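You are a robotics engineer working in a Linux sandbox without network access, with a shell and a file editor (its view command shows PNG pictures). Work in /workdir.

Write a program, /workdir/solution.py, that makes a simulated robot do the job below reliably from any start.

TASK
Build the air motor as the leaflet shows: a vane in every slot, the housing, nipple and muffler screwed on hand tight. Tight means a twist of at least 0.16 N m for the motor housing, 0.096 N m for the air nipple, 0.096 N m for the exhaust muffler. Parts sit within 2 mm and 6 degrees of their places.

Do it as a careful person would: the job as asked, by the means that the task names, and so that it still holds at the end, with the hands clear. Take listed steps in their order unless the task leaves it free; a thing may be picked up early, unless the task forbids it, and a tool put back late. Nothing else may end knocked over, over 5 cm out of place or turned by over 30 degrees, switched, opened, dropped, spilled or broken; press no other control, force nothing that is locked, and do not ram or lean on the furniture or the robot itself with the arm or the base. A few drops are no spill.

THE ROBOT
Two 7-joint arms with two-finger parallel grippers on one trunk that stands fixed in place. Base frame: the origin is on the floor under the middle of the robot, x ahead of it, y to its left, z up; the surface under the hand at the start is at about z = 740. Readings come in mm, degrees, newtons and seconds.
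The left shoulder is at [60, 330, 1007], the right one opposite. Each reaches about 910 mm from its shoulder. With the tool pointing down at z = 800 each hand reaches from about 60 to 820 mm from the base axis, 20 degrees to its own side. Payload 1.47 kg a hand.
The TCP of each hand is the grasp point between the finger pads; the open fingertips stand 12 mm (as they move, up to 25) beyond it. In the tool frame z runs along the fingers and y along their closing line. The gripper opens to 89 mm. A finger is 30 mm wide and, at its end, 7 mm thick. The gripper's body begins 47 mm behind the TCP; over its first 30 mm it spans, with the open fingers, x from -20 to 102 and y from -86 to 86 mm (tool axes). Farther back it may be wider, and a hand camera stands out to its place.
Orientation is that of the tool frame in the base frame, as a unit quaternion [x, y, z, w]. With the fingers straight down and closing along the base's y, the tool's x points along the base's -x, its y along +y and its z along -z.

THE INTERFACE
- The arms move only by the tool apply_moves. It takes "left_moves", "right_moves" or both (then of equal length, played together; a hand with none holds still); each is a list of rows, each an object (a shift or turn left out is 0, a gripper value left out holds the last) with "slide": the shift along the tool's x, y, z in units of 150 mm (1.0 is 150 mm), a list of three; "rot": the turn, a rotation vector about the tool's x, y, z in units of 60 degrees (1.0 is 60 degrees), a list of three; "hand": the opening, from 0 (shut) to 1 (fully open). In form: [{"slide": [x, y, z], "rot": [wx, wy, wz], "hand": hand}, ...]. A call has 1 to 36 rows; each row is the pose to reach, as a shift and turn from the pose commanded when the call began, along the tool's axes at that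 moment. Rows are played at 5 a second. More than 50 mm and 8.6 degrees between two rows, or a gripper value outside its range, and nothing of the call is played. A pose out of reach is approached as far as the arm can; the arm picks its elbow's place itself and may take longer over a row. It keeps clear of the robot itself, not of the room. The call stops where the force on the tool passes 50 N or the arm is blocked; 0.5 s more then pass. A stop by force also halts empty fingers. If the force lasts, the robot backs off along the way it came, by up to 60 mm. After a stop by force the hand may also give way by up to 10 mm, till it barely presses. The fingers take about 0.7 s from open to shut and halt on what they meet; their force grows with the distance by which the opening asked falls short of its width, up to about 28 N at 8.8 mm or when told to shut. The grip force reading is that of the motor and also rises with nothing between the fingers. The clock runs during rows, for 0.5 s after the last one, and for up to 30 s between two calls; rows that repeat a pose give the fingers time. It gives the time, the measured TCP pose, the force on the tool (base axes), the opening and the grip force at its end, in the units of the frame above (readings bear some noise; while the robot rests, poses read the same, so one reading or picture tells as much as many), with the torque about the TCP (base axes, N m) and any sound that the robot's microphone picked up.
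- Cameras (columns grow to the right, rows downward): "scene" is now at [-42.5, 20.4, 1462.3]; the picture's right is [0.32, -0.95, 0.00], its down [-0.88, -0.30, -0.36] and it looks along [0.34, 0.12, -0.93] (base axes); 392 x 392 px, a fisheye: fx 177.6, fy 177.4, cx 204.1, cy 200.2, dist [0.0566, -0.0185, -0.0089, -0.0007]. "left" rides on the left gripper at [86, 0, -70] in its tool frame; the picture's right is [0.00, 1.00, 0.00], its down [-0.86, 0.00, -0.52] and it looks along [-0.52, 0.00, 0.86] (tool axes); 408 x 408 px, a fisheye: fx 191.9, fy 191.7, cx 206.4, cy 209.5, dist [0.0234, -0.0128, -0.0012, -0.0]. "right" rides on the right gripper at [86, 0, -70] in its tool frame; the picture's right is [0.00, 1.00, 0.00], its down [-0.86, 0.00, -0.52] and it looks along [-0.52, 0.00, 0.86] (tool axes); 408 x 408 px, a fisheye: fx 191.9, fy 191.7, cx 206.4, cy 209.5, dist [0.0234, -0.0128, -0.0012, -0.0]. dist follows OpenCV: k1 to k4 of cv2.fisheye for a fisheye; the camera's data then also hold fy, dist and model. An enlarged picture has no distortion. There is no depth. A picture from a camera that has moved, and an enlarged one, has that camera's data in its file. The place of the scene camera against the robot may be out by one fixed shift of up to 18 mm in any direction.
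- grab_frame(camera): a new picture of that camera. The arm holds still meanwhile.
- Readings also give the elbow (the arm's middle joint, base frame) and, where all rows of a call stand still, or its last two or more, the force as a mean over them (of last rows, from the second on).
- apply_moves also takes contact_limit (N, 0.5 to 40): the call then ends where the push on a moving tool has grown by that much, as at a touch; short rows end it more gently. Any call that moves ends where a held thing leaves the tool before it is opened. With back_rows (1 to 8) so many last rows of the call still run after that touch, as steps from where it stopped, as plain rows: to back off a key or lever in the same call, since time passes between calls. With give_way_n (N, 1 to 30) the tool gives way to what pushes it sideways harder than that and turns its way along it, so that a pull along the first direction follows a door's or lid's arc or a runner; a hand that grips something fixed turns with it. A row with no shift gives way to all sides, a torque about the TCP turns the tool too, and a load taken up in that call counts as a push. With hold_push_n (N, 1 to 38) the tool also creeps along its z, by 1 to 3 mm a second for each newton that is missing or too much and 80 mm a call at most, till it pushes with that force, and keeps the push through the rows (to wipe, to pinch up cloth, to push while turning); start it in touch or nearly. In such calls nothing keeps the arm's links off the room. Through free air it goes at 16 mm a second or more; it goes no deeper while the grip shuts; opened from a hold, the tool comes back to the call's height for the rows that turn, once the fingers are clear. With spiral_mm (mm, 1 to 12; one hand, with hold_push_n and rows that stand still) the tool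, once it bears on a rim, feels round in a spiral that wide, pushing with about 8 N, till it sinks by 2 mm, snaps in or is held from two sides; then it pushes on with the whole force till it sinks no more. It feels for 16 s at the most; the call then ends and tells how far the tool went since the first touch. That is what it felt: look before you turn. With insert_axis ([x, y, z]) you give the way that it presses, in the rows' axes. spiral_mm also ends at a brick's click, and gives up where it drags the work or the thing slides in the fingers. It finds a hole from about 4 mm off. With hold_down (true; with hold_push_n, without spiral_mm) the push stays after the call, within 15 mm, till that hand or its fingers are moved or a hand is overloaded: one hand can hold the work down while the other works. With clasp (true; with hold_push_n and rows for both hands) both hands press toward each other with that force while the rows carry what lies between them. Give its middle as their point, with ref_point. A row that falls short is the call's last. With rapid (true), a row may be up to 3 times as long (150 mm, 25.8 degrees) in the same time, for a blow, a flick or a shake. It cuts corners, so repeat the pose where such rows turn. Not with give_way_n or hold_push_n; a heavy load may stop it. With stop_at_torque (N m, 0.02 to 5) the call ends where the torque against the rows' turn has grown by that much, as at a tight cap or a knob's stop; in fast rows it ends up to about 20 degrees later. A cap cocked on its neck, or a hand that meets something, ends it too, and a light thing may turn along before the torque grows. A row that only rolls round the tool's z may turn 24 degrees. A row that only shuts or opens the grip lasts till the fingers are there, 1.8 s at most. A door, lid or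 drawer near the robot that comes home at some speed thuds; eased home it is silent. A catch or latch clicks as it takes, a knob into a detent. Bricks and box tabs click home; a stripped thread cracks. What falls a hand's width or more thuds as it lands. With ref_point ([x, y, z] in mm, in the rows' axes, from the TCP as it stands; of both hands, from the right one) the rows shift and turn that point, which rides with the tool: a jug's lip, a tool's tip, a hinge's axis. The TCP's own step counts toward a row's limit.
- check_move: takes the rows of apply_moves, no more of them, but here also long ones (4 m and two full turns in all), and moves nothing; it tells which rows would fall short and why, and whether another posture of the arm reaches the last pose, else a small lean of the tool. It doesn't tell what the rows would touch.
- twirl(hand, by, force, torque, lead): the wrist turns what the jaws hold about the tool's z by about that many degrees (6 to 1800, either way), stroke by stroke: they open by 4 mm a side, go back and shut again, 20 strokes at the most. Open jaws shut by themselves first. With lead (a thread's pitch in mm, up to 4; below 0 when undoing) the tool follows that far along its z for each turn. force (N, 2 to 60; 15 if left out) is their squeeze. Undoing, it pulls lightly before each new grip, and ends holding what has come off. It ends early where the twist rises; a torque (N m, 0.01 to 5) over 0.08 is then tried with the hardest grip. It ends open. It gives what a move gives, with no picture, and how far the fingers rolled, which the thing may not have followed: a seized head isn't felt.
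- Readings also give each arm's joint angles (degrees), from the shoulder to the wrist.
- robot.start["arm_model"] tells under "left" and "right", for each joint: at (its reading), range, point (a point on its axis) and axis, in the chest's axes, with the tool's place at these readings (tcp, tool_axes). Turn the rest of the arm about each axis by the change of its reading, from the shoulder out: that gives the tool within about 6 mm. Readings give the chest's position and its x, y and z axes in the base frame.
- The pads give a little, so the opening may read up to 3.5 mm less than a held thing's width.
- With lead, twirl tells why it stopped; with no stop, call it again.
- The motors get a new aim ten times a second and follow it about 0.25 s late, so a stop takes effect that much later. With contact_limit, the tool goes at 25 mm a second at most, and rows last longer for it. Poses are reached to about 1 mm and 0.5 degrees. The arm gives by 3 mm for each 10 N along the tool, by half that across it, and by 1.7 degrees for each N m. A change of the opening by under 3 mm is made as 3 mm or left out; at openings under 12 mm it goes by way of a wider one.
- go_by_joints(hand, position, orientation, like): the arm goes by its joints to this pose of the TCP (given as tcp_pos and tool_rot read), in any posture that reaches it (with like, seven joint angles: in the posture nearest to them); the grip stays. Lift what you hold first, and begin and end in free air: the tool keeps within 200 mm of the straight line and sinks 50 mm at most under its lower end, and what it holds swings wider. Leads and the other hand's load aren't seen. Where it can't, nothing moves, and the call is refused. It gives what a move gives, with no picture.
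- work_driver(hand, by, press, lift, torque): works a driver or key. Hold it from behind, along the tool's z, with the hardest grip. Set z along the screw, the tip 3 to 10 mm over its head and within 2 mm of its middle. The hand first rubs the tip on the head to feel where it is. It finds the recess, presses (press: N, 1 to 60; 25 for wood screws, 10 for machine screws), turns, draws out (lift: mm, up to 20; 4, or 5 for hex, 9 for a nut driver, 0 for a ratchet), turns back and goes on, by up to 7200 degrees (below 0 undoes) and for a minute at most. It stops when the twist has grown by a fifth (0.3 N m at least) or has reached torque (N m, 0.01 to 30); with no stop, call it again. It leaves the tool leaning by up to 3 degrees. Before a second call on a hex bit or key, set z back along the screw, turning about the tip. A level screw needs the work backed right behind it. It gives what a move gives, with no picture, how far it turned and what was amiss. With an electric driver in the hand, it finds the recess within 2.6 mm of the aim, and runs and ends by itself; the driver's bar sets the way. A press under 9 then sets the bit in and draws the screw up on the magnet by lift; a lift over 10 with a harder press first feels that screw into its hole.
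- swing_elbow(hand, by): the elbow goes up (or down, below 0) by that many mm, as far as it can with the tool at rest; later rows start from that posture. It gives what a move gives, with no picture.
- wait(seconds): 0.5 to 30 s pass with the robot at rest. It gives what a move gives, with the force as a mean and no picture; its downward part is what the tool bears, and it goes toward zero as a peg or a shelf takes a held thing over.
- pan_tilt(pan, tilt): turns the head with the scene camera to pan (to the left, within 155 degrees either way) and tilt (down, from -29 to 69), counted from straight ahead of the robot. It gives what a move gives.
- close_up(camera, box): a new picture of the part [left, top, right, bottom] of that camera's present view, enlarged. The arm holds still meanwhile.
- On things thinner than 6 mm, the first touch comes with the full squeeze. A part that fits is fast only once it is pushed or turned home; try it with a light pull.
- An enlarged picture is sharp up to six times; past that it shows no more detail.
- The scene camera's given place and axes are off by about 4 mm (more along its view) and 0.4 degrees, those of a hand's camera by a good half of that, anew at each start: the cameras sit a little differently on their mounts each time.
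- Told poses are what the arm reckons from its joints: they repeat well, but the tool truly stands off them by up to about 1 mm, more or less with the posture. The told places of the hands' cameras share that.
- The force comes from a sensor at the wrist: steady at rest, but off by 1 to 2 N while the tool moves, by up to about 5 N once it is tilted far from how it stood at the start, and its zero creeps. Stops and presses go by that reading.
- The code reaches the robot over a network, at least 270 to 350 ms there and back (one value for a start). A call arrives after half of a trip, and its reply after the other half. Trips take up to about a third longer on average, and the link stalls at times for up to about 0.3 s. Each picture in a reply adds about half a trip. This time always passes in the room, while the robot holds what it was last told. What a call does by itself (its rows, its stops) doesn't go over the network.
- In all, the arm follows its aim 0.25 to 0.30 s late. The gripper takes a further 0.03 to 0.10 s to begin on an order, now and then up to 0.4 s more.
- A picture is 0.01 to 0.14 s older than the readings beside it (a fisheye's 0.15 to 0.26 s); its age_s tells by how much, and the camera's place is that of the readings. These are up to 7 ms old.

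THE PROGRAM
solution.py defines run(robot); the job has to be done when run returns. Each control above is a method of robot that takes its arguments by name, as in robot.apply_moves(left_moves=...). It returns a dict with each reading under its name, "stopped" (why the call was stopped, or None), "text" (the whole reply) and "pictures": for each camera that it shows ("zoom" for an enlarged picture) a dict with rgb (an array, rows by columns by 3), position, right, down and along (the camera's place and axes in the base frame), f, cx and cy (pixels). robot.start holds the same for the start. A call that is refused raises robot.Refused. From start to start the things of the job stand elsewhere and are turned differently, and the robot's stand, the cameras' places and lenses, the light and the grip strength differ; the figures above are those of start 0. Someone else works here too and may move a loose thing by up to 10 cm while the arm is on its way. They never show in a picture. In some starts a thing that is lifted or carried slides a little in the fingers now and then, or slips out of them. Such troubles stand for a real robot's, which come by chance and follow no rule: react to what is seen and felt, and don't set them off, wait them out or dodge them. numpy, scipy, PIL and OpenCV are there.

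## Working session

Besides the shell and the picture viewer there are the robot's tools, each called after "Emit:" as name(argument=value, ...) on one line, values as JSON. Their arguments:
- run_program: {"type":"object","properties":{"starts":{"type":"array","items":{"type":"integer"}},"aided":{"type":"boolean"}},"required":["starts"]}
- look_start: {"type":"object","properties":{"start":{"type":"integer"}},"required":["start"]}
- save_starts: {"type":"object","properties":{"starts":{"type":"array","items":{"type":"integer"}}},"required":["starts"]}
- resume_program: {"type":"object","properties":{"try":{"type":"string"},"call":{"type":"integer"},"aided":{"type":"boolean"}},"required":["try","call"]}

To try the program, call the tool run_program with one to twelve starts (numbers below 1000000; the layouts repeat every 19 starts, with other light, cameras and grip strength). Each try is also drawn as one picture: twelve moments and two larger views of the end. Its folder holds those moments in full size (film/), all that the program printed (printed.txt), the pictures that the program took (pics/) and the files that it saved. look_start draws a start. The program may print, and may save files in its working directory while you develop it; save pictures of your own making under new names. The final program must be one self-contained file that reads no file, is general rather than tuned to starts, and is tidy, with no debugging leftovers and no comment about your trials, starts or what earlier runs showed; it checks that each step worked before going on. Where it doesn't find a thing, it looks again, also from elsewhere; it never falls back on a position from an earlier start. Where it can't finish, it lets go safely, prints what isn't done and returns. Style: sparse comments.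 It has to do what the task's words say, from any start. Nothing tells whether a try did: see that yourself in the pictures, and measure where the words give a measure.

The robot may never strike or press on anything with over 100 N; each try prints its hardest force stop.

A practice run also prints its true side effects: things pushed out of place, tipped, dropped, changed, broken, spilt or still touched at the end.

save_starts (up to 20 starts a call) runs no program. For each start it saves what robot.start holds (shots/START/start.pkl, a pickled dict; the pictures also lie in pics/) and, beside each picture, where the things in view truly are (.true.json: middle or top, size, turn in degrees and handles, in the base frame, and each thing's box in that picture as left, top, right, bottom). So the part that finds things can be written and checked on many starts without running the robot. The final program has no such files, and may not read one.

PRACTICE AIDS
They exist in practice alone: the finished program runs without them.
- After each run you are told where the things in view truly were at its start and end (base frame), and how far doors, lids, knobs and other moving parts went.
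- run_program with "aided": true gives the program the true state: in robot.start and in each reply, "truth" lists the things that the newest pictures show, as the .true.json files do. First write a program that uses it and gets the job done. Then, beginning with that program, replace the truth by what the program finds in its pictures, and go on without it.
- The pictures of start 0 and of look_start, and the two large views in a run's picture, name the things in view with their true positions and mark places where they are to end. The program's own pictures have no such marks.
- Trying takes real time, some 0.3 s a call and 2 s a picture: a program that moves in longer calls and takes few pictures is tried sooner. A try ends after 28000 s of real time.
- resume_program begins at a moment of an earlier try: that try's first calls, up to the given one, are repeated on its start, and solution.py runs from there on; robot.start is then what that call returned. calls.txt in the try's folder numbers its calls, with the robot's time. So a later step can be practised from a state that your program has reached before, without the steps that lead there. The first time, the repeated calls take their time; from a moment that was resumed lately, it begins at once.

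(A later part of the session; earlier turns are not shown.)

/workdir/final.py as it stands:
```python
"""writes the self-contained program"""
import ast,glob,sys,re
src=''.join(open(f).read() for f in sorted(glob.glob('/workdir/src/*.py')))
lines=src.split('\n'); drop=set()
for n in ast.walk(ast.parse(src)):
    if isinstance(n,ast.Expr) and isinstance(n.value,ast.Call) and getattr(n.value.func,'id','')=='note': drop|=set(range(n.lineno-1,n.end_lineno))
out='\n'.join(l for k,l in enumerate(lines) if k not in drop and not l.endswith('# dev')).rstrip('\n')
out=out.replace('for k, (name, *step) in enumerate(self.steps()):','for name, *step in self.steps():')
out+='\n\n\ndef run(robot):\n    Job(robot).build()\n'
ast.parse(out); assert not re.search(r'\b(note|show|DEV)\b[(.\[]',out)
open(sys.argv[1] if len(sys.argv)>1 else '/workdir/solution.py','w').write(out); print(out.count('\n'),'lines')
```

```bash
cd /workdir && cat src/g_hands*
```

```text
# ---------------------------------------------------------------- picking and placing

# Heights on the base: of the first look, of the rims that are met, of letting go (as planned and at most) and of the seat.
Way = namedtuple('Way', 'hover rims drops deep seat x swerve', defaults=(0, 0))
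PROBES = [(0, 0), (0, 0), (0.7, 0), (-0.7, 0), (0, 0.7), (0, -0.7), (1.4, 0), (-1.4, 0), (2.1, 0), (-2.1, 0)]
# The leans at which a fallen part may be put down, the best first.
RIGHTINGS = (0, 30, 60, 75, 90, 180)
# The opening with which the fingertips bear on a part's top.
PRESSING = {BEARING: 16, LINER: 47, ROTOR: 0, VANE: 0, PLATE: 24}

# How the shut fingers are set on a part to drag it: their lean, and how far off its middle.
DRAGGING = ((0, 0), (0, 11), (0, 14), (20, 0), (35, 0))


class Handling(Survey):
    def approach(self, part, arm, tool, opening):
        """Goes to just above a tool pose at a part and has a last look; gives the corrected pose and the height over it."""
        shape, before = part.shape, part.frame
        rise = max(40, spot(lowered(tool, opening, apply(before, shape.hull)[:, 2].max() + 18))[2] - spot(tool)[2])
        self.travel(arm, shift(z=rise) @ tool, opening)
        look = self.expect if self.in_sight(arm, part) else self.see
        look(arm, part, *((3, (3, 3, 0.3, 1, 1, 1)) if part.carrier and shape is VANE else (12,)))
        k = 2 if 20 < tilt(before) < 160 else 0
        spin = wrap(heading(part.frame[:3, k]) - heading(before[:3, k])) * bool(k or shape.period)
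        if norm(part.middle - middle_of(shape, before)) > 7 or abs(spin) > 12:
            raise Trouble(f'the {shape.name} has moved')
        return pose(part.middle) @ turn(Z * spin) @ pose(-middle_of(shape, before)) @ tool, rise

    def seize(self, part, arm, grasp):
        shape = part.shape
        tool, rise = self.approach(part, arm, part.frame @ grasp.tool, grasp.opening)
        part.lost = True
        if shape is BEARING and stands(shape, part.frame):
            tool, rise = self.feel_top(arm, part, tool), 27
            arm.move(shift(z=12) @ tool, grasp.opening, 4, rest=3)
        self.descend(arm, shift(z=1.5 * grasp.low) @ tool, rise - 15)
        if grasp.low and arm.touch(9):
            arm.move(shift(z=-1.8) @ arm.aimed, rest=1)
            note('touch', arm, tool)
        for opening in (grasp.width + 3, max(0, grasp.width - 4)) if grasp.low or shape is BEARING else (0,):
            arm.grip(opening)
        note('grip', arm, tool, arm.opening)
        if arm.empty or not grasp.width - 5 < arm.opening < grasp.width + 2:
            raise Trouble(f'the fingers missed the {shape.name}')
        self.take(arm, part)

    def feel_top(self, arm, part, tool):
        """Corrects the height of a bearing and of its grasp by a touch, since it leaves the fingers little to hold."""
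        level, width, _ = HOLDS[BEARING]
        top = shift(z=BEARING.height - level + tip(PRESSING[BEARING]) - tip(width)) @ tool
        arm.move(shift(z=20) @ top, PRESSING[BEARING], 10, rest=2)
        if not arm.move(shift(z=4) @ top, step=4, contact_limit=4) or not arm.touch(12, 3):
            raise Trouble('the bearing is not at the height at which it was seen')
        note('touch', arm, top)
        error = shift(z=spot(arm.tool)[2] - spot(top)[2])
        part.local = inv(part.frame @ inv(part.local)) @ error @ part.frame
        arm.lift(6, 3)
        return error @ tool

    def descend(self, arm, tool, height):
        """Comes straight down to a tool pose, feeling for anything in the way."""
        near, close = shift(z=height) @ tool, shift(z=5) @ tool
        arm.move(near, rest=1)
        arm.play(arm.route(near, close, 5) + arm.route(close, tool, 1.7) + [tool], contact_limit=4)
        note('down', arm, tool)
        if spot(arm.tool)[2] - spot(tool)[2] > 3:
            raise Trouble('the fingers came down on something')
        arm.settle(tool, contact_limit=4)

    def take(self, arm, part):
        """Notes that the fingers hold a part; they have pushed it to their middle and squared it up."""
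        local = inv(arm.tool) @ part.frame
        middle, axis = middle_of(part.shape, local), local[:3, 2]
        square = turn(np.degrees(np.cross(axis, unit(axis * ([1, 0, 1] if abs(axis[1]) < 0.7 else Y)))))
        part.put(arm.tool @ pose(middle * [1, 0, 1]) @ square @ pose(-middle) @ local, arm)

    def pick(self, part, plan):
        note('plan', part.shape.name, plan.arm.side, show(plan.start @ plan.grasp.tool), show(plan.goal @ plan.grasp.tool))
        part.put(plan.start, part.carrier)
        self.seize(part, plan.arm, plan.grasp)
        plan.arm.lift(20, 5)

    def check_held(self, arm, part):
        if arm.empty or not self.see_held(arm, part):
            part.lost = True
            raise Trouble(f'the {part.shape.name} is not in the fingers as it was')

    def lower(self, arm, part, path, heights):
        """Lowers the held part along path(z), slowly at the given heights; gives the height reached."""
        floor = spot(path(0))[2]
        z, rows = spot(part.frame)[2] - floor, []
        while z > heights[-1]:
            z = max(heights[-1], z - np.clip(min(z - h for h in heights if z > h - 3) / 2, 1.1, 5))
            rows.append(path(z) @ inv(part.local))
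        arm.play(rows + rows[-1:], contact_limit=5)
        note('lower', arm, rows[-1], spot(part.frame)[2] - floor)
        return spot(part.frame)[2] - floor

    def release(self, arm, part, T, carrier=None):
        arm.grip(max(arm.opening + 8, 13))
        part.put(T, carrier)
        arm.lift(45, 8, rest=2)

    def see_base(self, arm, base):
        self.see_manifold(arm)
        if base.shape is ROTOR:
            base.local = shift(z=ROTOR_SEAT) @ turn(Z * heading(base.local[:3, 0]))
            self.expect(arm, base, 2, (1, 1, 0.05, 0.1, 0.1, 8), [turn(Z * a) for a in range(-24, 25, 6)])

    def align(self, arm, part, base, place, looks):
        """Brings the held part to a place on the base, going by what the camera sees of both."""
        for _ in range(looks):
            self.see_base(arm, base)
            goal = base.frame @ place @ inv(part.local)
            error = norm(spot(inv(base.frame @ place) @ part.frame)[:2])
            note('align', arm, goal, error)
            if error < 1.2 and norm(turn_of(inv(arm.tool) @ goal)) < 1.5:
                return
            arm.move(goal, rest=1)

    def insert(self, arm, part, way, base, place):
        """Lowers the held part into its place and lets go; where it meets a rim, tries a little to the side."""
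        drop, entry = place[2, 3], way.rims[0] + 5
        swerve = way.swerve * (unit(spot(place) * [1, 1, 0]) if way.x else X)

        def at(z, probe=(0, 0)):
            aside = apply(turn(Z * yaw_of(place @ inv(part.local))), (*probe, 0))
            return pose(aside + Z * (z - drop) + swerve * np.clip((z - 37) / 5, 0, 1)) @ place

        self.travel(arm, base.frame @ at(way.hover) @ inv(part.local))
        self.check_held(arm, part)
        self.align(arm, part, base, at(way.hover), 1)
        for k, probe in enumerate(PROBES):
            above = base.frame @ at(entry + 6 * (k == 1), probe) @ inv(part.local)
            if not arm.move(above, step=5, rest=2, contact_limit=8) and not k:
                raise Trouble(f'something is in the way of the {part.shape.name}')
            if k == 1 or part.shape is not VANE:
                self.check_held(arm, part)
            self.align(arm, part, base, at(entry, probe), 3)
            path, heights = lambda z: base.frame @ at(z, probe), (*way.rims, drop - 2)
            height = self.lower(arm, part, path, heights)
            for _ in way.rims if part.shape not in (VANE, BEARING) else ():
                before = height
                if height > way.deep and not arm.empty:
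                    arm.wiggle()
                    height = self.lower(arm, part, path, heights)
                if height > before - 2:
                    break
            if height < way.deep + 0.6 * min(k, 2) or arm.empty:
                return self.release(arm, part, base.frame @ at(way.seat), base)
        self.put_away(arm, part)
        raise Trouble(f'the {part.shape.name} does not go in')

    def free_places(self, part, lean):
        """Poses on a clear patch of the bench, the handiest first, with the part turned up to at most a lean."""
        shape, T = part.shape, part.frame
        T = turn(Y * min(0, lean - tilt(T))) @ turn(Z * -heading(T[:3, 2])) @ T
        rest = shift(*-middle_of(shape, T)[:2], self.bench - underside(shape, T)) @ T
        places = self.centre * [1, 1, 0] + grid(np.arange(-190, -60, 30), np.arange(-240, 241, 30), [0])
        rooms = room(places[:, None] + disc(shape.radius + 20, 10) + Z * (self.bench + 5), self.others(part))
        costs = norm(places - self.centre * [1, 1, 0] + X * 140, axis=1) / 20 - rooms.min(1)
        return [pose(places[k]) @ S @ rest for k in np.argsort(costs)[:12:3] if rooms[k].min() > 5 for S in spins(360, 30)]

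    def set_down(self, arm, part, T):
        self.travel(arm, shift(z=35) @ T @ inv(part.local))
        if arm.empty:
            raise Trouble(f'the {part.shape.name} is not in the fingers')
        seen = self.see_held(arm, part)
        arm.move(shift(z=30) @ T @ inv(part.local))
        if self.lower(arm, part, lambda z: shift(z=z) @ T, (0, -4) if seen else (20, 10, 0, -8)) > (5 if seen else 25):
            raise Trouble(f'something is in the way of the {part.shape.name}')
        self.release(arm, part, T)

    def in_hand(self, part, goals):
        """The best of the goals (pose, cost) to which the hand that holds a part can bring it, or None."""
        arm = part.carrier
        options = ((cost, [(shift(z=3) @ T @ inv(part.local), arm.opening + 8)], k) for k, (T, cost) in enumerate(goals))
        return Planner(self, part).best(options, [arm])[1]

    def put_away(self, arm, part):
        """Sets a held part down on the bench, as upright as may be, to be looked for afresh."""
        for lean in RIGHTINGS:
            goals = [(T, k / 6) for k, T in enumerate(self.free_places(part, lean))]
            k = self.in_hand(part, goals)
            if k is not None:
                self.set_down(arm, part, goals[k][0])
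                part.lost = True
                return
        raise Trouble(f'there is no room to put the {part.shape.name} down')

    def relay(self, part, planner, goals):
        """A plan that brings a part to a place on the bench where it can be taken better, or None."""
        shape, start = part.shape, part.frame
        level = lies_level(shape, start)
        for T in self.free_places(part, 180 * level) if level or stands(shape, start) else ():
            plan = planner.carry(shape, start, [(T, 0)])
            if plan and planner.carry(shape, T, goals):
                return plan
        for lean in (180,) if level else RIGHTINGS:
            places = [T for T in self.free_places(part, lean) if tilt(T) < tilt(start) - 5 or norm(spot(T) - spot(start)) > 50]
            plan = planner.carry(shape, start, [(T, k / 6) for k, T in enumerate(places)])
            if plan:
                return plan
        return None

    def drag_plan(self, part):
        """The hand, its pose with the fingertips on top of a part, and the shift that draws the part into the open."""
        planner, hull = Planner(self, part), apply(part.frame, part.shape.hull)
        top = hull[hull[:, 2] > hull[:, 2].max() - 1.5].mean(0)
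        steps = [S[:3, 0] * 35 for S in spins(360, 30)]
        gaps = np.array([[room(hull + step * t, planner.others).min() for t in (0, 0.15, 0.5, 1)] for step in steps])
        ways = [k for k in np.argsort(-gaps[:, -1]) if gaps[k].min() > gaps[k, 0] - 1][:4]
        options = []
        for S, (lean, along), spin in product(spins(360, 30), DRAGGING, range(0, 360, 90)):
            tool = S @ turn(Y * lean) @ aim(spin)
            hand = apply(tool, hand_points(0))
            tool = pose(top - hand[hand[:, 2] < hand[:, 2].min() + 0.3].mean(0)) @ tool @ shift(along)
            options += [(lean / 10 + along / 3 - gaps[k, -1], [(pose(steps[k] * t + Z) @ tool, 0) for t in (0, 0.5, 1)],
                         (tool, steps[k])) for k in ways]
        arm, choice = planner.best(options)
        if not arm:
            part.lost = True
            raise Trouble(f'no hand can get at the {part.shape.name}')
        return arm, *choice

    def drag(self, part):
        """Draws a part out of a spot that is too tight for the fingers."""
        arm, tool, step = self.drag_plan(part)
        tool, _ = self.approach(part, arm, tool, 0)
        part.lost = True
        self.descend(arm, shift(z=4) @ tool, 20)
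        if arm.touch(12, 3):
            arm.move(shift(z=-1.2) @ arm.aimed)
            arm.move(pose(step) @ arm.aimed, step=3, contact_limit=15)
            part.local = pose(step) @ part.local
        note('drag', step, arm.read('ft_force'))
        arm.lift(45, 8, rest=2)

    def fetch(self, part, goals):
        """Takes a part so that the hand can bring it to one of the goals, by way of the bench if need be."""
        shape = part.shape
        for _ in range(6):
            if not part.carrier:
                part.put(levelled(shape, part.frame, self.bench))
            planner, ready = Planner(self, part), stands(shape, part.frame) or lies_level(shape, part.frame)
            plan = ready and planner.carry(shape, part.frame, goals)
            if plan:
                return self.pick(part, plan)
            plan = self.relay(part, planner, goals)
            if plan:
                self.pick(part, plan)
                self.set_down(plan.arm, part, plan.goal)
            elif part.carrier:
                break
            else:
                self.drag(part)
            if not (plan and ready):
                part.lost = True
                self.find_again(part)
        part.lost = True
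        raise Trouble(f'no hand can bring the {shape.name} to its place')
```

```bash
cd /workdir && cat src/h_job*; python3 final.py
```

```text
# ---------------------------------------------------------------- the job

LOWER_BEARING = Way(82, (34,), (31,), 33.2, 26)
LINER_WAY = Way(82, (PIN_TOP,), (34,), 38, 34)
ROTOR_WAY = Way(82, (62.4, 34), (ROTOR_SEAT,), 29.5, ROTOR_SEAT, swerve=-1.5)
VANE_WAY = Way(70, (43.2,), (17.1, 22.1, 25.6, 30.6), 36, 7.6, 14.2, 0.5)
PLATE_WAY = Way(125, (106, PIN_TOP), (70,), 72.5, 70)
UPPER_BEARING = Way(125, (106, 84.2), (81.2,), 84.5, 76)
HOUSING_WAY = Way(125, (76, 45, 34), (27.3,), 29.8, 27.3)
NIPPLE_WAY = Way(50, (DECK,), (17.7,), 19.9, 17.7, PORT_X)
MUFFLER_WAY = Way(50, (DECK,), (17.7,), 19.9, 17.7, -PORT_X)

# The part's place and final height, the fingertips' height, the width gripped, the longest stroke and the twist to reach.
Thread = namedtuple('Thread', 'x seat level width opening strokes twist')
THREADS = {HOUSING: Thread(0, 22.6, 64, 64.7, 75, (92, 70, 50, 30), 0.26),
           NIPPLE: Thread(PORT_X, 13.8, 26, 17, 25, (54, 48), 0.16),
           MUFFLER: Thread(-PORT_X, 13.8, 26, 17, 25, (54, 48), 0.16)}
SPARE_TURN = 10
TRIES = 12


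class Job(Handling):
    def __init__(self, robot):
        super().__init__(robot)
        self.mounted = []

    def places(self, part, way):
        """The base that takes a part, and the poses (with their costs) in which it may be let go there."""
        if part.shape is VANE:
            rotor = self.the(ROTOR)
            free = [S for S in spins(360, 60) if all(angle(S[:3, 0], spot(vane.local) * [1, 1, 0]) > 30
                                                     for vane in self.carried(rotor))]
            return rotor, [(S @ shift(way.x, 0, z) @ F, (z - way.drops[0]) / 2)
                           for S, z, F in product(free, way.drops, spins(360, 180))]
        keyed = part.shape.period == 360
        return self.the(MANIFOLD), [(shift(way.x, 0, way.drops[0]) @ S, 0) for S in spins(0 if keyed else 360, 15)]

    def nearest_arm(self, part):
        return min(self.arms, key=lambda arm: norm(spot(arm.tool) - part.middle))

    def height_of(self, part):
        """How far above its seat a mounted part is seen, close by and at a slant; infinite where no side shows it."""
        shape, seat = part.shape, part.local
        play = 1.5 if shape is VANE else 0.3
        turns = spins(60, 7.5) if shape.period == 60 else [np.eye(4)]
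        guesses = [shift(z=z) @ S for z in ((0, 2, 7, 13, 20) if shape is VANE else (0, 2, 4.5, 7)) for S in turns]
        for arm in chain([self.nearest_arm(part)], self.walk_round(shape, part.frame)):
            sight = apply(part.frame, Z * shape.height) - spot(arm.tool @ arm.mount)
            if angle(sight, -Z) < 14 or norm(sight) > 260 or angle(sight, (arm.tool @ arm.mount)[:3, 2]) > 55:
                continue
            self.see_base(arm, part.carrier)
            view = self.see(arm, part, 1, (play, play, 2, 1.5, 1.5, 5), guesses)
            seen = view and (shape is not VANE or view.share('umber', apply(part.frame, grid(range(-3, 4), [0], [35.6]))) > 0.5)
            height, spin = part.local[2, 3], heading(part.local[:3, 0])
            part.local = pose(spot(seat)) @ turn(Z * spin) if shape.period == 60 else seat
            note('SEAT', shape.name, height if seen else None, seat[2, 3])
            if seen:
                return height - seat[2, 3]
        return math.inf

    def press(self, part):
        """Pushes a part down with the fingertips, rubbing it about where it sticks; True where it is felt to be down."""
        gap, planner, near = PRESSING[part.shape], Planner(self, part), self.nearest_arm(part)
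        tools = [pinch(Z * (part.shape.height + 5), gap, spin, 0, along)
                 for spin, along in product(range(0, 360, 15), (-9, 9) if part.shape is VANE else (0,))]
        options = [(abs(wrap(yaw_of(part.frame @ T) - yaw_of(near.tool))) / 30, [(shift(z=2) @ part.frame @ T, gap)], T)
                   for T in tools]
        arm, tool = planner.best(options, [near])
        if not arm:
            arm, tool = planner.best(options)
        if not arm:
            return True
        self.travel(arm, shift(z=45) @ part.frame @ tool, gap)
        self.see_base(arm, part.carrier)
        tool = part.frame @ tool
        arm.move(shift(z=35) @ tool, rest=1)
        arm.play([shift(z=z) @ tool for z in (30, 25, 20, 16, 12, 9, *np.arange(7, -5, -1.0))], contact_limit=4)
        note('down', arm, tool)
        for radius, force in ((1.2, 5), (1.8, 10), (1.8, 20)) if part.shape is not VANE else ():
            if 2 < spot(arm.tool)[2] - spot(tool)[2] < 12:
                arm.rub(radius, force)
                note('down', arm, tool)
        down = spot(arm.tool)[2] - spot(tool)[2] < 2.5
        arm.lift(45, 8, rest=2)
        return down

    def seat(self, part):
        """Makes sure that a part is on its seat. A cocked bearing looks much like a seated one, so it is always pressed."""
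        limit = 4 if part.shape is VANE else 2.7
        height = limit if part.shape is BEARING else self.height_of(part)
        if limit - 1.2 < height < math.inf and part.shape in PRESSING:
            height = self.height_of(part) if self.press(part) else math.inf
        if height > limit:
            part.lost = height == math.inf or part.shape is not VANE
            raise Trouble(f'the {part.shape.name} is not on its seat')

    def mount(self, part, way):
        base, places = self.places(part, way)
        if part.carrier is not base:
            goals = [(base.frame @ place, cost) for place, cost in places]
            if part.carrier not in self.arms:
                self.fetch(part, goals)
            k = self.in_hand(part, goals)
            if k is None:
                self.put_away(part.carrier, part)
                raise Trouble(f'the hand cannot bring the {part.shape.name} to its place')
            arm, place = part.carrier, places[k][0]
            try:
                self.insert(arm, part, way, base, place)
            except Trouble:
                if part.carrier is arm and arm.empty and norm(spot(inv(base.frame @ place) @ part.frame)[:2]) < 3:
                    part.put(base.frame @ shift(z=way.seat - place[2, 3]) @ place, base)
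                raise
        self.seat(part)
        self.mounted.append(part)

    def mount_rotor(self):
        """The liner is free to swing about its pin till the rotor is in, so it is checked again after a mishap."""
        liner, rotor = self.the(LINER), self.the(ROTOR)
        if rotor.mishaps and rotor.carrier is None:
            self.mount(liner, LINER_WAY)
        self.mount(rotor, ROTOR_WAY)

    def mount_vane(self):
        """Goes on with the vane at hand, else takes one that has fallen or the next in the rack."""
        waiting = [vane for vane in self.all(VANE) if vane not in self.mounted]
        vane = min(waiting, key=lambda vane: (vane.carrier not in (*self.arms, self.the(ROTOR)), vane.mishaps // 3,
                                              vane.carrier is not None, -vane.middle[1]))
        self.mount(vane, VANE_WAY)

    def stroke_plan(self, planner, manifold, thread):
        """The hand, first tool pose on the manifold and length of the strokes that screw a part down."""
        def tool(spin):
            return pinch((thread.x, 0, thread.level + 5), thread.width, spin)

        for stroke in thread.strokes:
            steps = np.linspace(0, stroke + SPARE_TURN, 2 + stroke // 15)
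            arm, spin = planner.best((0, [(manifold @ tool(spin - step), thread.opening) for step in steps], spin)
                                     for spin in range(0, 360, 6))
            if arm:
                return arm, tool(spin), stroke
        return None

    def screw(self, part):
        manifold, thread = self.the(MANIFOLD), THREADS[part.shape]
        plan = self.stroke_plan(Planner(self, part), manifold.frame, thread)
        if not plan:
            raise Trouble(f'no hand can turn the {part.shape.name}')
        arm, first, stroke = plan
        note('strokes', arm.side, yaw_of(manifold.frame @ first), stroke)
        self.travel(arm, manifold.frame @ shift(z=50) @ first, thread.opening)
        self.see_manifold(arm)
        first = manifold.frame @ first
        self.descend(arm, first, 40)
        for _ in range(1600 // stroke):
            zero = arm.read('ft_torque')[2]
            if not thread.width - 4 < arm.grip(thread.width - 4.6) < thread.width + 4:
                raise Trouble(f'the fingers missed the {part.shape.name}')
            rolls = [*np.linspace(6, stroke, 2 + stroke // 22), stroke]
            free = arm.nudge([turn(Z * a) for a in rolls], stop_at_torque=0.08)
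            note('stroke', arm.opening, arm.read('ft_torque')[2] - zero, arm.read('ft_force'), free)
            tight = not free and self.tighten(arm, yaw_of(first) - stroke - SPARE_TURN, zero + thread.twist)
            arm.grip(thread.opening)
            if tight:
                break
            if free:
                arm.nudge([turn(Z * -a) for a in rolls])
            arm.settle(first)
        else:
            raise Trouble(f'the {part.shape.name} does not get tight')
        arm.lift(50, 8, rest=2)
        part.local = shift(z=thread.seat - part.local[2, 3]) @ part.local
        if self.height_of(part) > 2:
            raise Trouble(f'the {part.shape.name} is not screwed home')

    def tighten(self, arm, last_yaw, twist):
        """Turns on in small steps with the hardest grip; True once the twist is there."""
        arm.grip(0)
        while wrap(yaw_of(arm.tool) - last_yaw) > 1.5:
            arm.nudge([turn(Z * 2.5)] * 3)
            note('tighten', arm.opening, arm.read('ft_torque')[2], twist)
            if arm.read('ft_torque')[2] > twist:
                return True
        return False

    def place_manifold(self):
        """Slides the manifold a little where it is too far off for the hands, or too near a leaflet."""
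        manifold = self.the(MANIFOLD)
        start, planner = manifold.frame, Planner(self, *self.things)

        def workable(T):
            return room(apply(T, [Z * 75]), self.leaflets(), 99)[0] > 72 and all(
                any(all(planner.reaches(T @ pinch((x, 0, 31), 17, spin + a), arm) for a in (-32, 0, 32)) for arm in self.arms)
                for x, spin in ((PORT_X, 180), (-PORT_X, 0)))

        if workable(start):
            return
        loose = self.others(*(thing for thing in self.things if thing.rests_on(manifold)))
        outline = grid(np.linspace(-82, 82, 21), np.linspace(-33, 33, 9), [5])
        for step in sorted(disc(130, 7), key=lambda step: (norm(spot(start) + step - self.centre) > 45, norm(step * [1, 4, 0]))):
            goal = pose(step) @ start
            way = np.array([apply(pose(step * t) @ start, outline) for t in (0.5, 1)])
            if room(way, loose).min() < 4 or not workable(shift(5) @ goal):
                continue
            grasps = [Grasp(pinch((x, 0, 13), 66, spin, pitch), 66, 80, cost + abs(x) / 30)
                      for x, spin, (pitch, cost) in product((-60, -30, 60), (0, 180), LEANS.items())]
            arm, grasp = Planner(self).best((grasp.cost, [(start @ grasp.tool, 80)], grasp) for grasp in grasps)
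            if arm:
                self.seize(manifold, arm, grasp)
                arm.move(pose((spot(goal) - spot(manifold.frame)) * [1, 1, 0]) @ arm.aimed, step=4, rest=1, contact_limit=15)
                self.release(arm, manifold, manifold.frame)
                return self.see_manifold(arm)
        raise Trouble('the manifold is out of reach')

    def recover(self):
        """Finds out what each hand still holds, and puts down what has shifted in it beyond telling."""
        for arm in self.arms:
            for part in self.carried(arm):
                arm.grip(arm.asked)
                if arm.empty or part.shape is MANIFOLD:
                    part.put(part.frame)
                    part.lost = True
                elif part.lost:
                    self.put_away(arm, part)
            if not self.carried(arm) and arm.opening < 80:
                arm.grip(max(arm.opening + 8, 13))

    def persist(self, step, *arguments):
        """Does a step, clearing up and trying again where it goes wrong."""
        for tries in range(TRIES):
            try:
                if tries:
                    self.recover()
                if step != self.survey:
                    for thing in self.things:
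                        if thing.lost:
                            thing.mishaps += 1
                            self.find_again(thing)
                    self.place_manifold()
                return step(*arguments)
            except Trouble as trouble:
                note('TROUBLE', trouble)
                if tries == TRIES - 1 or isinstance(trouble, Impasse):
                    raise

    def steps(self):
        yield 'finding the parts', self.survey
        bearings = self.all(BEARING)
        yield 'first bearing', self.mount, bearings[0], LOWER_BEARING
        yield 'liner', self.mount, self.the(LINER), LINER_WAY
        yield 'rotor', self.mount_rotor
        for k in range(6):
            yield f'vane {k + 1}', self.mount_vane
        yield 'end plate', self.mount, self.the(PLATE), PLATE_WAY
        yield 'second bearing', self.mount, bearings[1], UPPER_BEARING
        for shape, way in ((HOUSING, HOUSING_WAY), (NIPPLE, NIPPLE_WAY), (MUFFLER, MUFFLER_WAY)):
            yield f'putting on the {shape.name}', self.mount, self.the(shape), way
            yield f'screwing down the {shape.name}', self.screw, self.the(shape)

    def clear_hands(self):
        with suppress(Trouble):
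            self.recover()
        for arm in self.arms:
            with suppress(Trouble):
                for part in self.carried(arm):
                    self.put_away(arm, part)
            with suppress(Trouble):
                self.transit(arm, arm.home)

    def build(self):
        for k, (name, *step) in enumerate(self.steps()):
            if k < DEV.get('done', 0): continue  # dev
            note('STEP', k, name, *[a.read('joint angles').round()[[0, 1, 2, 6]] for a in self.arms])
            try:
                self.persist(*step)
            except Trouble as trouble:
                print(f'Not done: {name} and all after it ({trouble}).')
                break
        else:
            print('The air motor is built.')
        self.clear_hands()
1874 lines
```

Emit:
run_program(starts=[71,72])

```text
start 71: the program ran to its end; ended at 1228 s after 688 calls; force stops 1, the hardest at 50 N; side effects: none; picture: runs/042_start71/film.png
truly, at the start (base frame, mm): motor bearing middle [530.0, -133.0, 768.0], turned -90.0 degrees; motor bearing middle [530.0, -189.0, 768.0], turned -90.0 degrees; cylinder liner middle [330.0, 344.0, 758.0], turned -21.0 degrees; slotted rotor middle [476.0, -66.0, 780.0], turned -107.0 degrees; rotor vane middle [410.0, 415.0, 762.0], turned 0.0 degrees; rotor vane middle [410.0, 379.0, 762.0], turned 0.0 degrees; rotor vane middle [410.0, 343.0, 762.0], turned 0.0 degrees; rotor vane middle [410.0, 307.0, 762.0], turned 0.0 degrees; rotor vane middle [410.0, 271.0, 762.0], turned 0.0 degrees; rotor vane middle [410.0, 235.0, 762.0], turned 0.0 degrees; end plate middle [359.0, 481.0, 747.0], turned 91.0 degrees; motor housing middle [382.0, 32.0, 774.0], turned 170.0 degrees; air nipple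 middle [381.0, -139.0, 748.0], turned 6.0 degrees; exhaust muffler middle [390.0, -73.0, 748.0], turned 122.0 degrees; motor manifold middle [520.0, 80.0, 777.0], turned -90.0 degrees; motor leaflet middle [712.0, 372.0, 873.0], turned -82.0 degrees
truly, at the end (base frame, mm): motor bearing middle [519.0, 80.0, 770.0], turned -90.0 degrees; motor bearing middle [519.0, 80.0, 820.0], turned -178.0 degrees; cylinder liner middle [519.0, 81.0, 792.0], turned -90.0 degrees; slotted rotor middle [519.0, 80.0, 806.0], turned -30.0 degrees; rotor vane middle [511.0, 68.0, 792.0], turned -120.0 degrees; rotor vane middle [526.0, 68.0, 792.0], turned -60.0 degrees; rotor vane middle [533.0, 80.0, 792.0], turned 0.0 degrees; rotor vane middle [526.0, 93.0, 792.0], turned 60.0 degrees; end plate middle [519.0, 81.0, 817.0], turned -90.0 degrees; motor housing middle [519.0, 81.0, 797.0], turned 170.0 degrees; air nipple middle [519.0, 147.0, 775.0], turned 60.0 degrees; exhaust muffler middle [519.0, 15.0, 774.0], turned 100.0 degrees; filter lid middle [395.0, 750.0, 754.0], turned -90.0 degrees; oil dipstick middle [535.0, 732.0, 785.0], turned -90.0 degrees; motor leaflet middle [712.0, 372.0, 873.0], turned -82.0 degrees; acorn nut middle [465.0, 785.0, 750.0], turned -90.0 degrees
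The air motor is built.

start 72: the program ran to its end; ended at 1163 s after 650 calls; force stops 0; side effects: none; picture: runs/042_start72/film.png
truly, at the start (base frame, mm): motor bearing middle [630.0, -133.0, 768.0], turned -90.0 degrees; motor bearing middle [630.0, -189.0, 768.0], turned -90.0 degrees; cylinder liner middle [569.0, 508.0, 758.0], turned -2.0 degrees; slotted rotor middle [499.0, -6.0, 780.0], turned -41.0 degrees; rotor vane middle [510.0, 415.0, 762.0], turned 0.0 degrees; rotor vane middle [510.0, 379.0, 762.0], turned 0.0 degrees; rotor vane middle [510.0, 343.0, 762.0], turned 0.0 degrees; rotor vane middle [510.0, 307.0, 762.0], turned 0.0 degrees; rotor vane middle [510.0, 271.0, 762.0], turned 0.0 degrees; rotor vane middle [510.0, 235.0, 762.0], turned 0.0 degrees; end plate middle [450.0, 128.0, 747.0], turned -140.0 degrees; motor housing middle [505.0, -270.0, 774.0], turned -179.0 degrees; air nipple middle [566.0, -318.0, 748.0], turned 4.0 degrees; exhaust muffler middle [699.0, -145.0, 748.0], turned -3.0 degrees; motor manifold middle [620.0, 80.0, 777.0], turned -90.0 degrees
truly, at the end (base frame, mm): motor bearing middle [620.0, 79.0, 770.0], turned 91.0 degrees; motor bearing middle [621.0, 79.0, 820.0], turned 164.0 degrees; cylinder liner middle [620.0, 79.0, 792.0], turned -90.0 degrees; slotted rotor middle [621.0, 79.0, 806.0], turned 134.0 degrees; end plate middle [621.0, 79.0, 817.0], turned -90.0 degrees; motor housing middle [620.0, 79.0, 797.0], turned -175.0 degrees; air nipple middle [620.0, 145.0, 775.0], turned 60.0 degrees; exhaust muffler middle [620.0, 13.0, 774.0], turned 120.0 degrees; filter lid middle [495.0, 750.0, 754.0], turned -90.0 degrees
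The air motor is built.
```

```bash
cd /workdir && ls runs/042_start71 | head; cat runs/042_start71/printed.txt; grep -n -i -E "stop|force" runs/042_start71/calls.txt | head -40; head -5 runs/042_start71/calls.txt
```

```text
calls.txt
film
film.png
pics
printed.txt
solution.py
The air motor is built.
1 0.9 s apply_moves
2 3.8 s apply_moves
3 6.1 s go_by_joints
4 7.5 s apply_moves
5 10.6 s apply_moves
```

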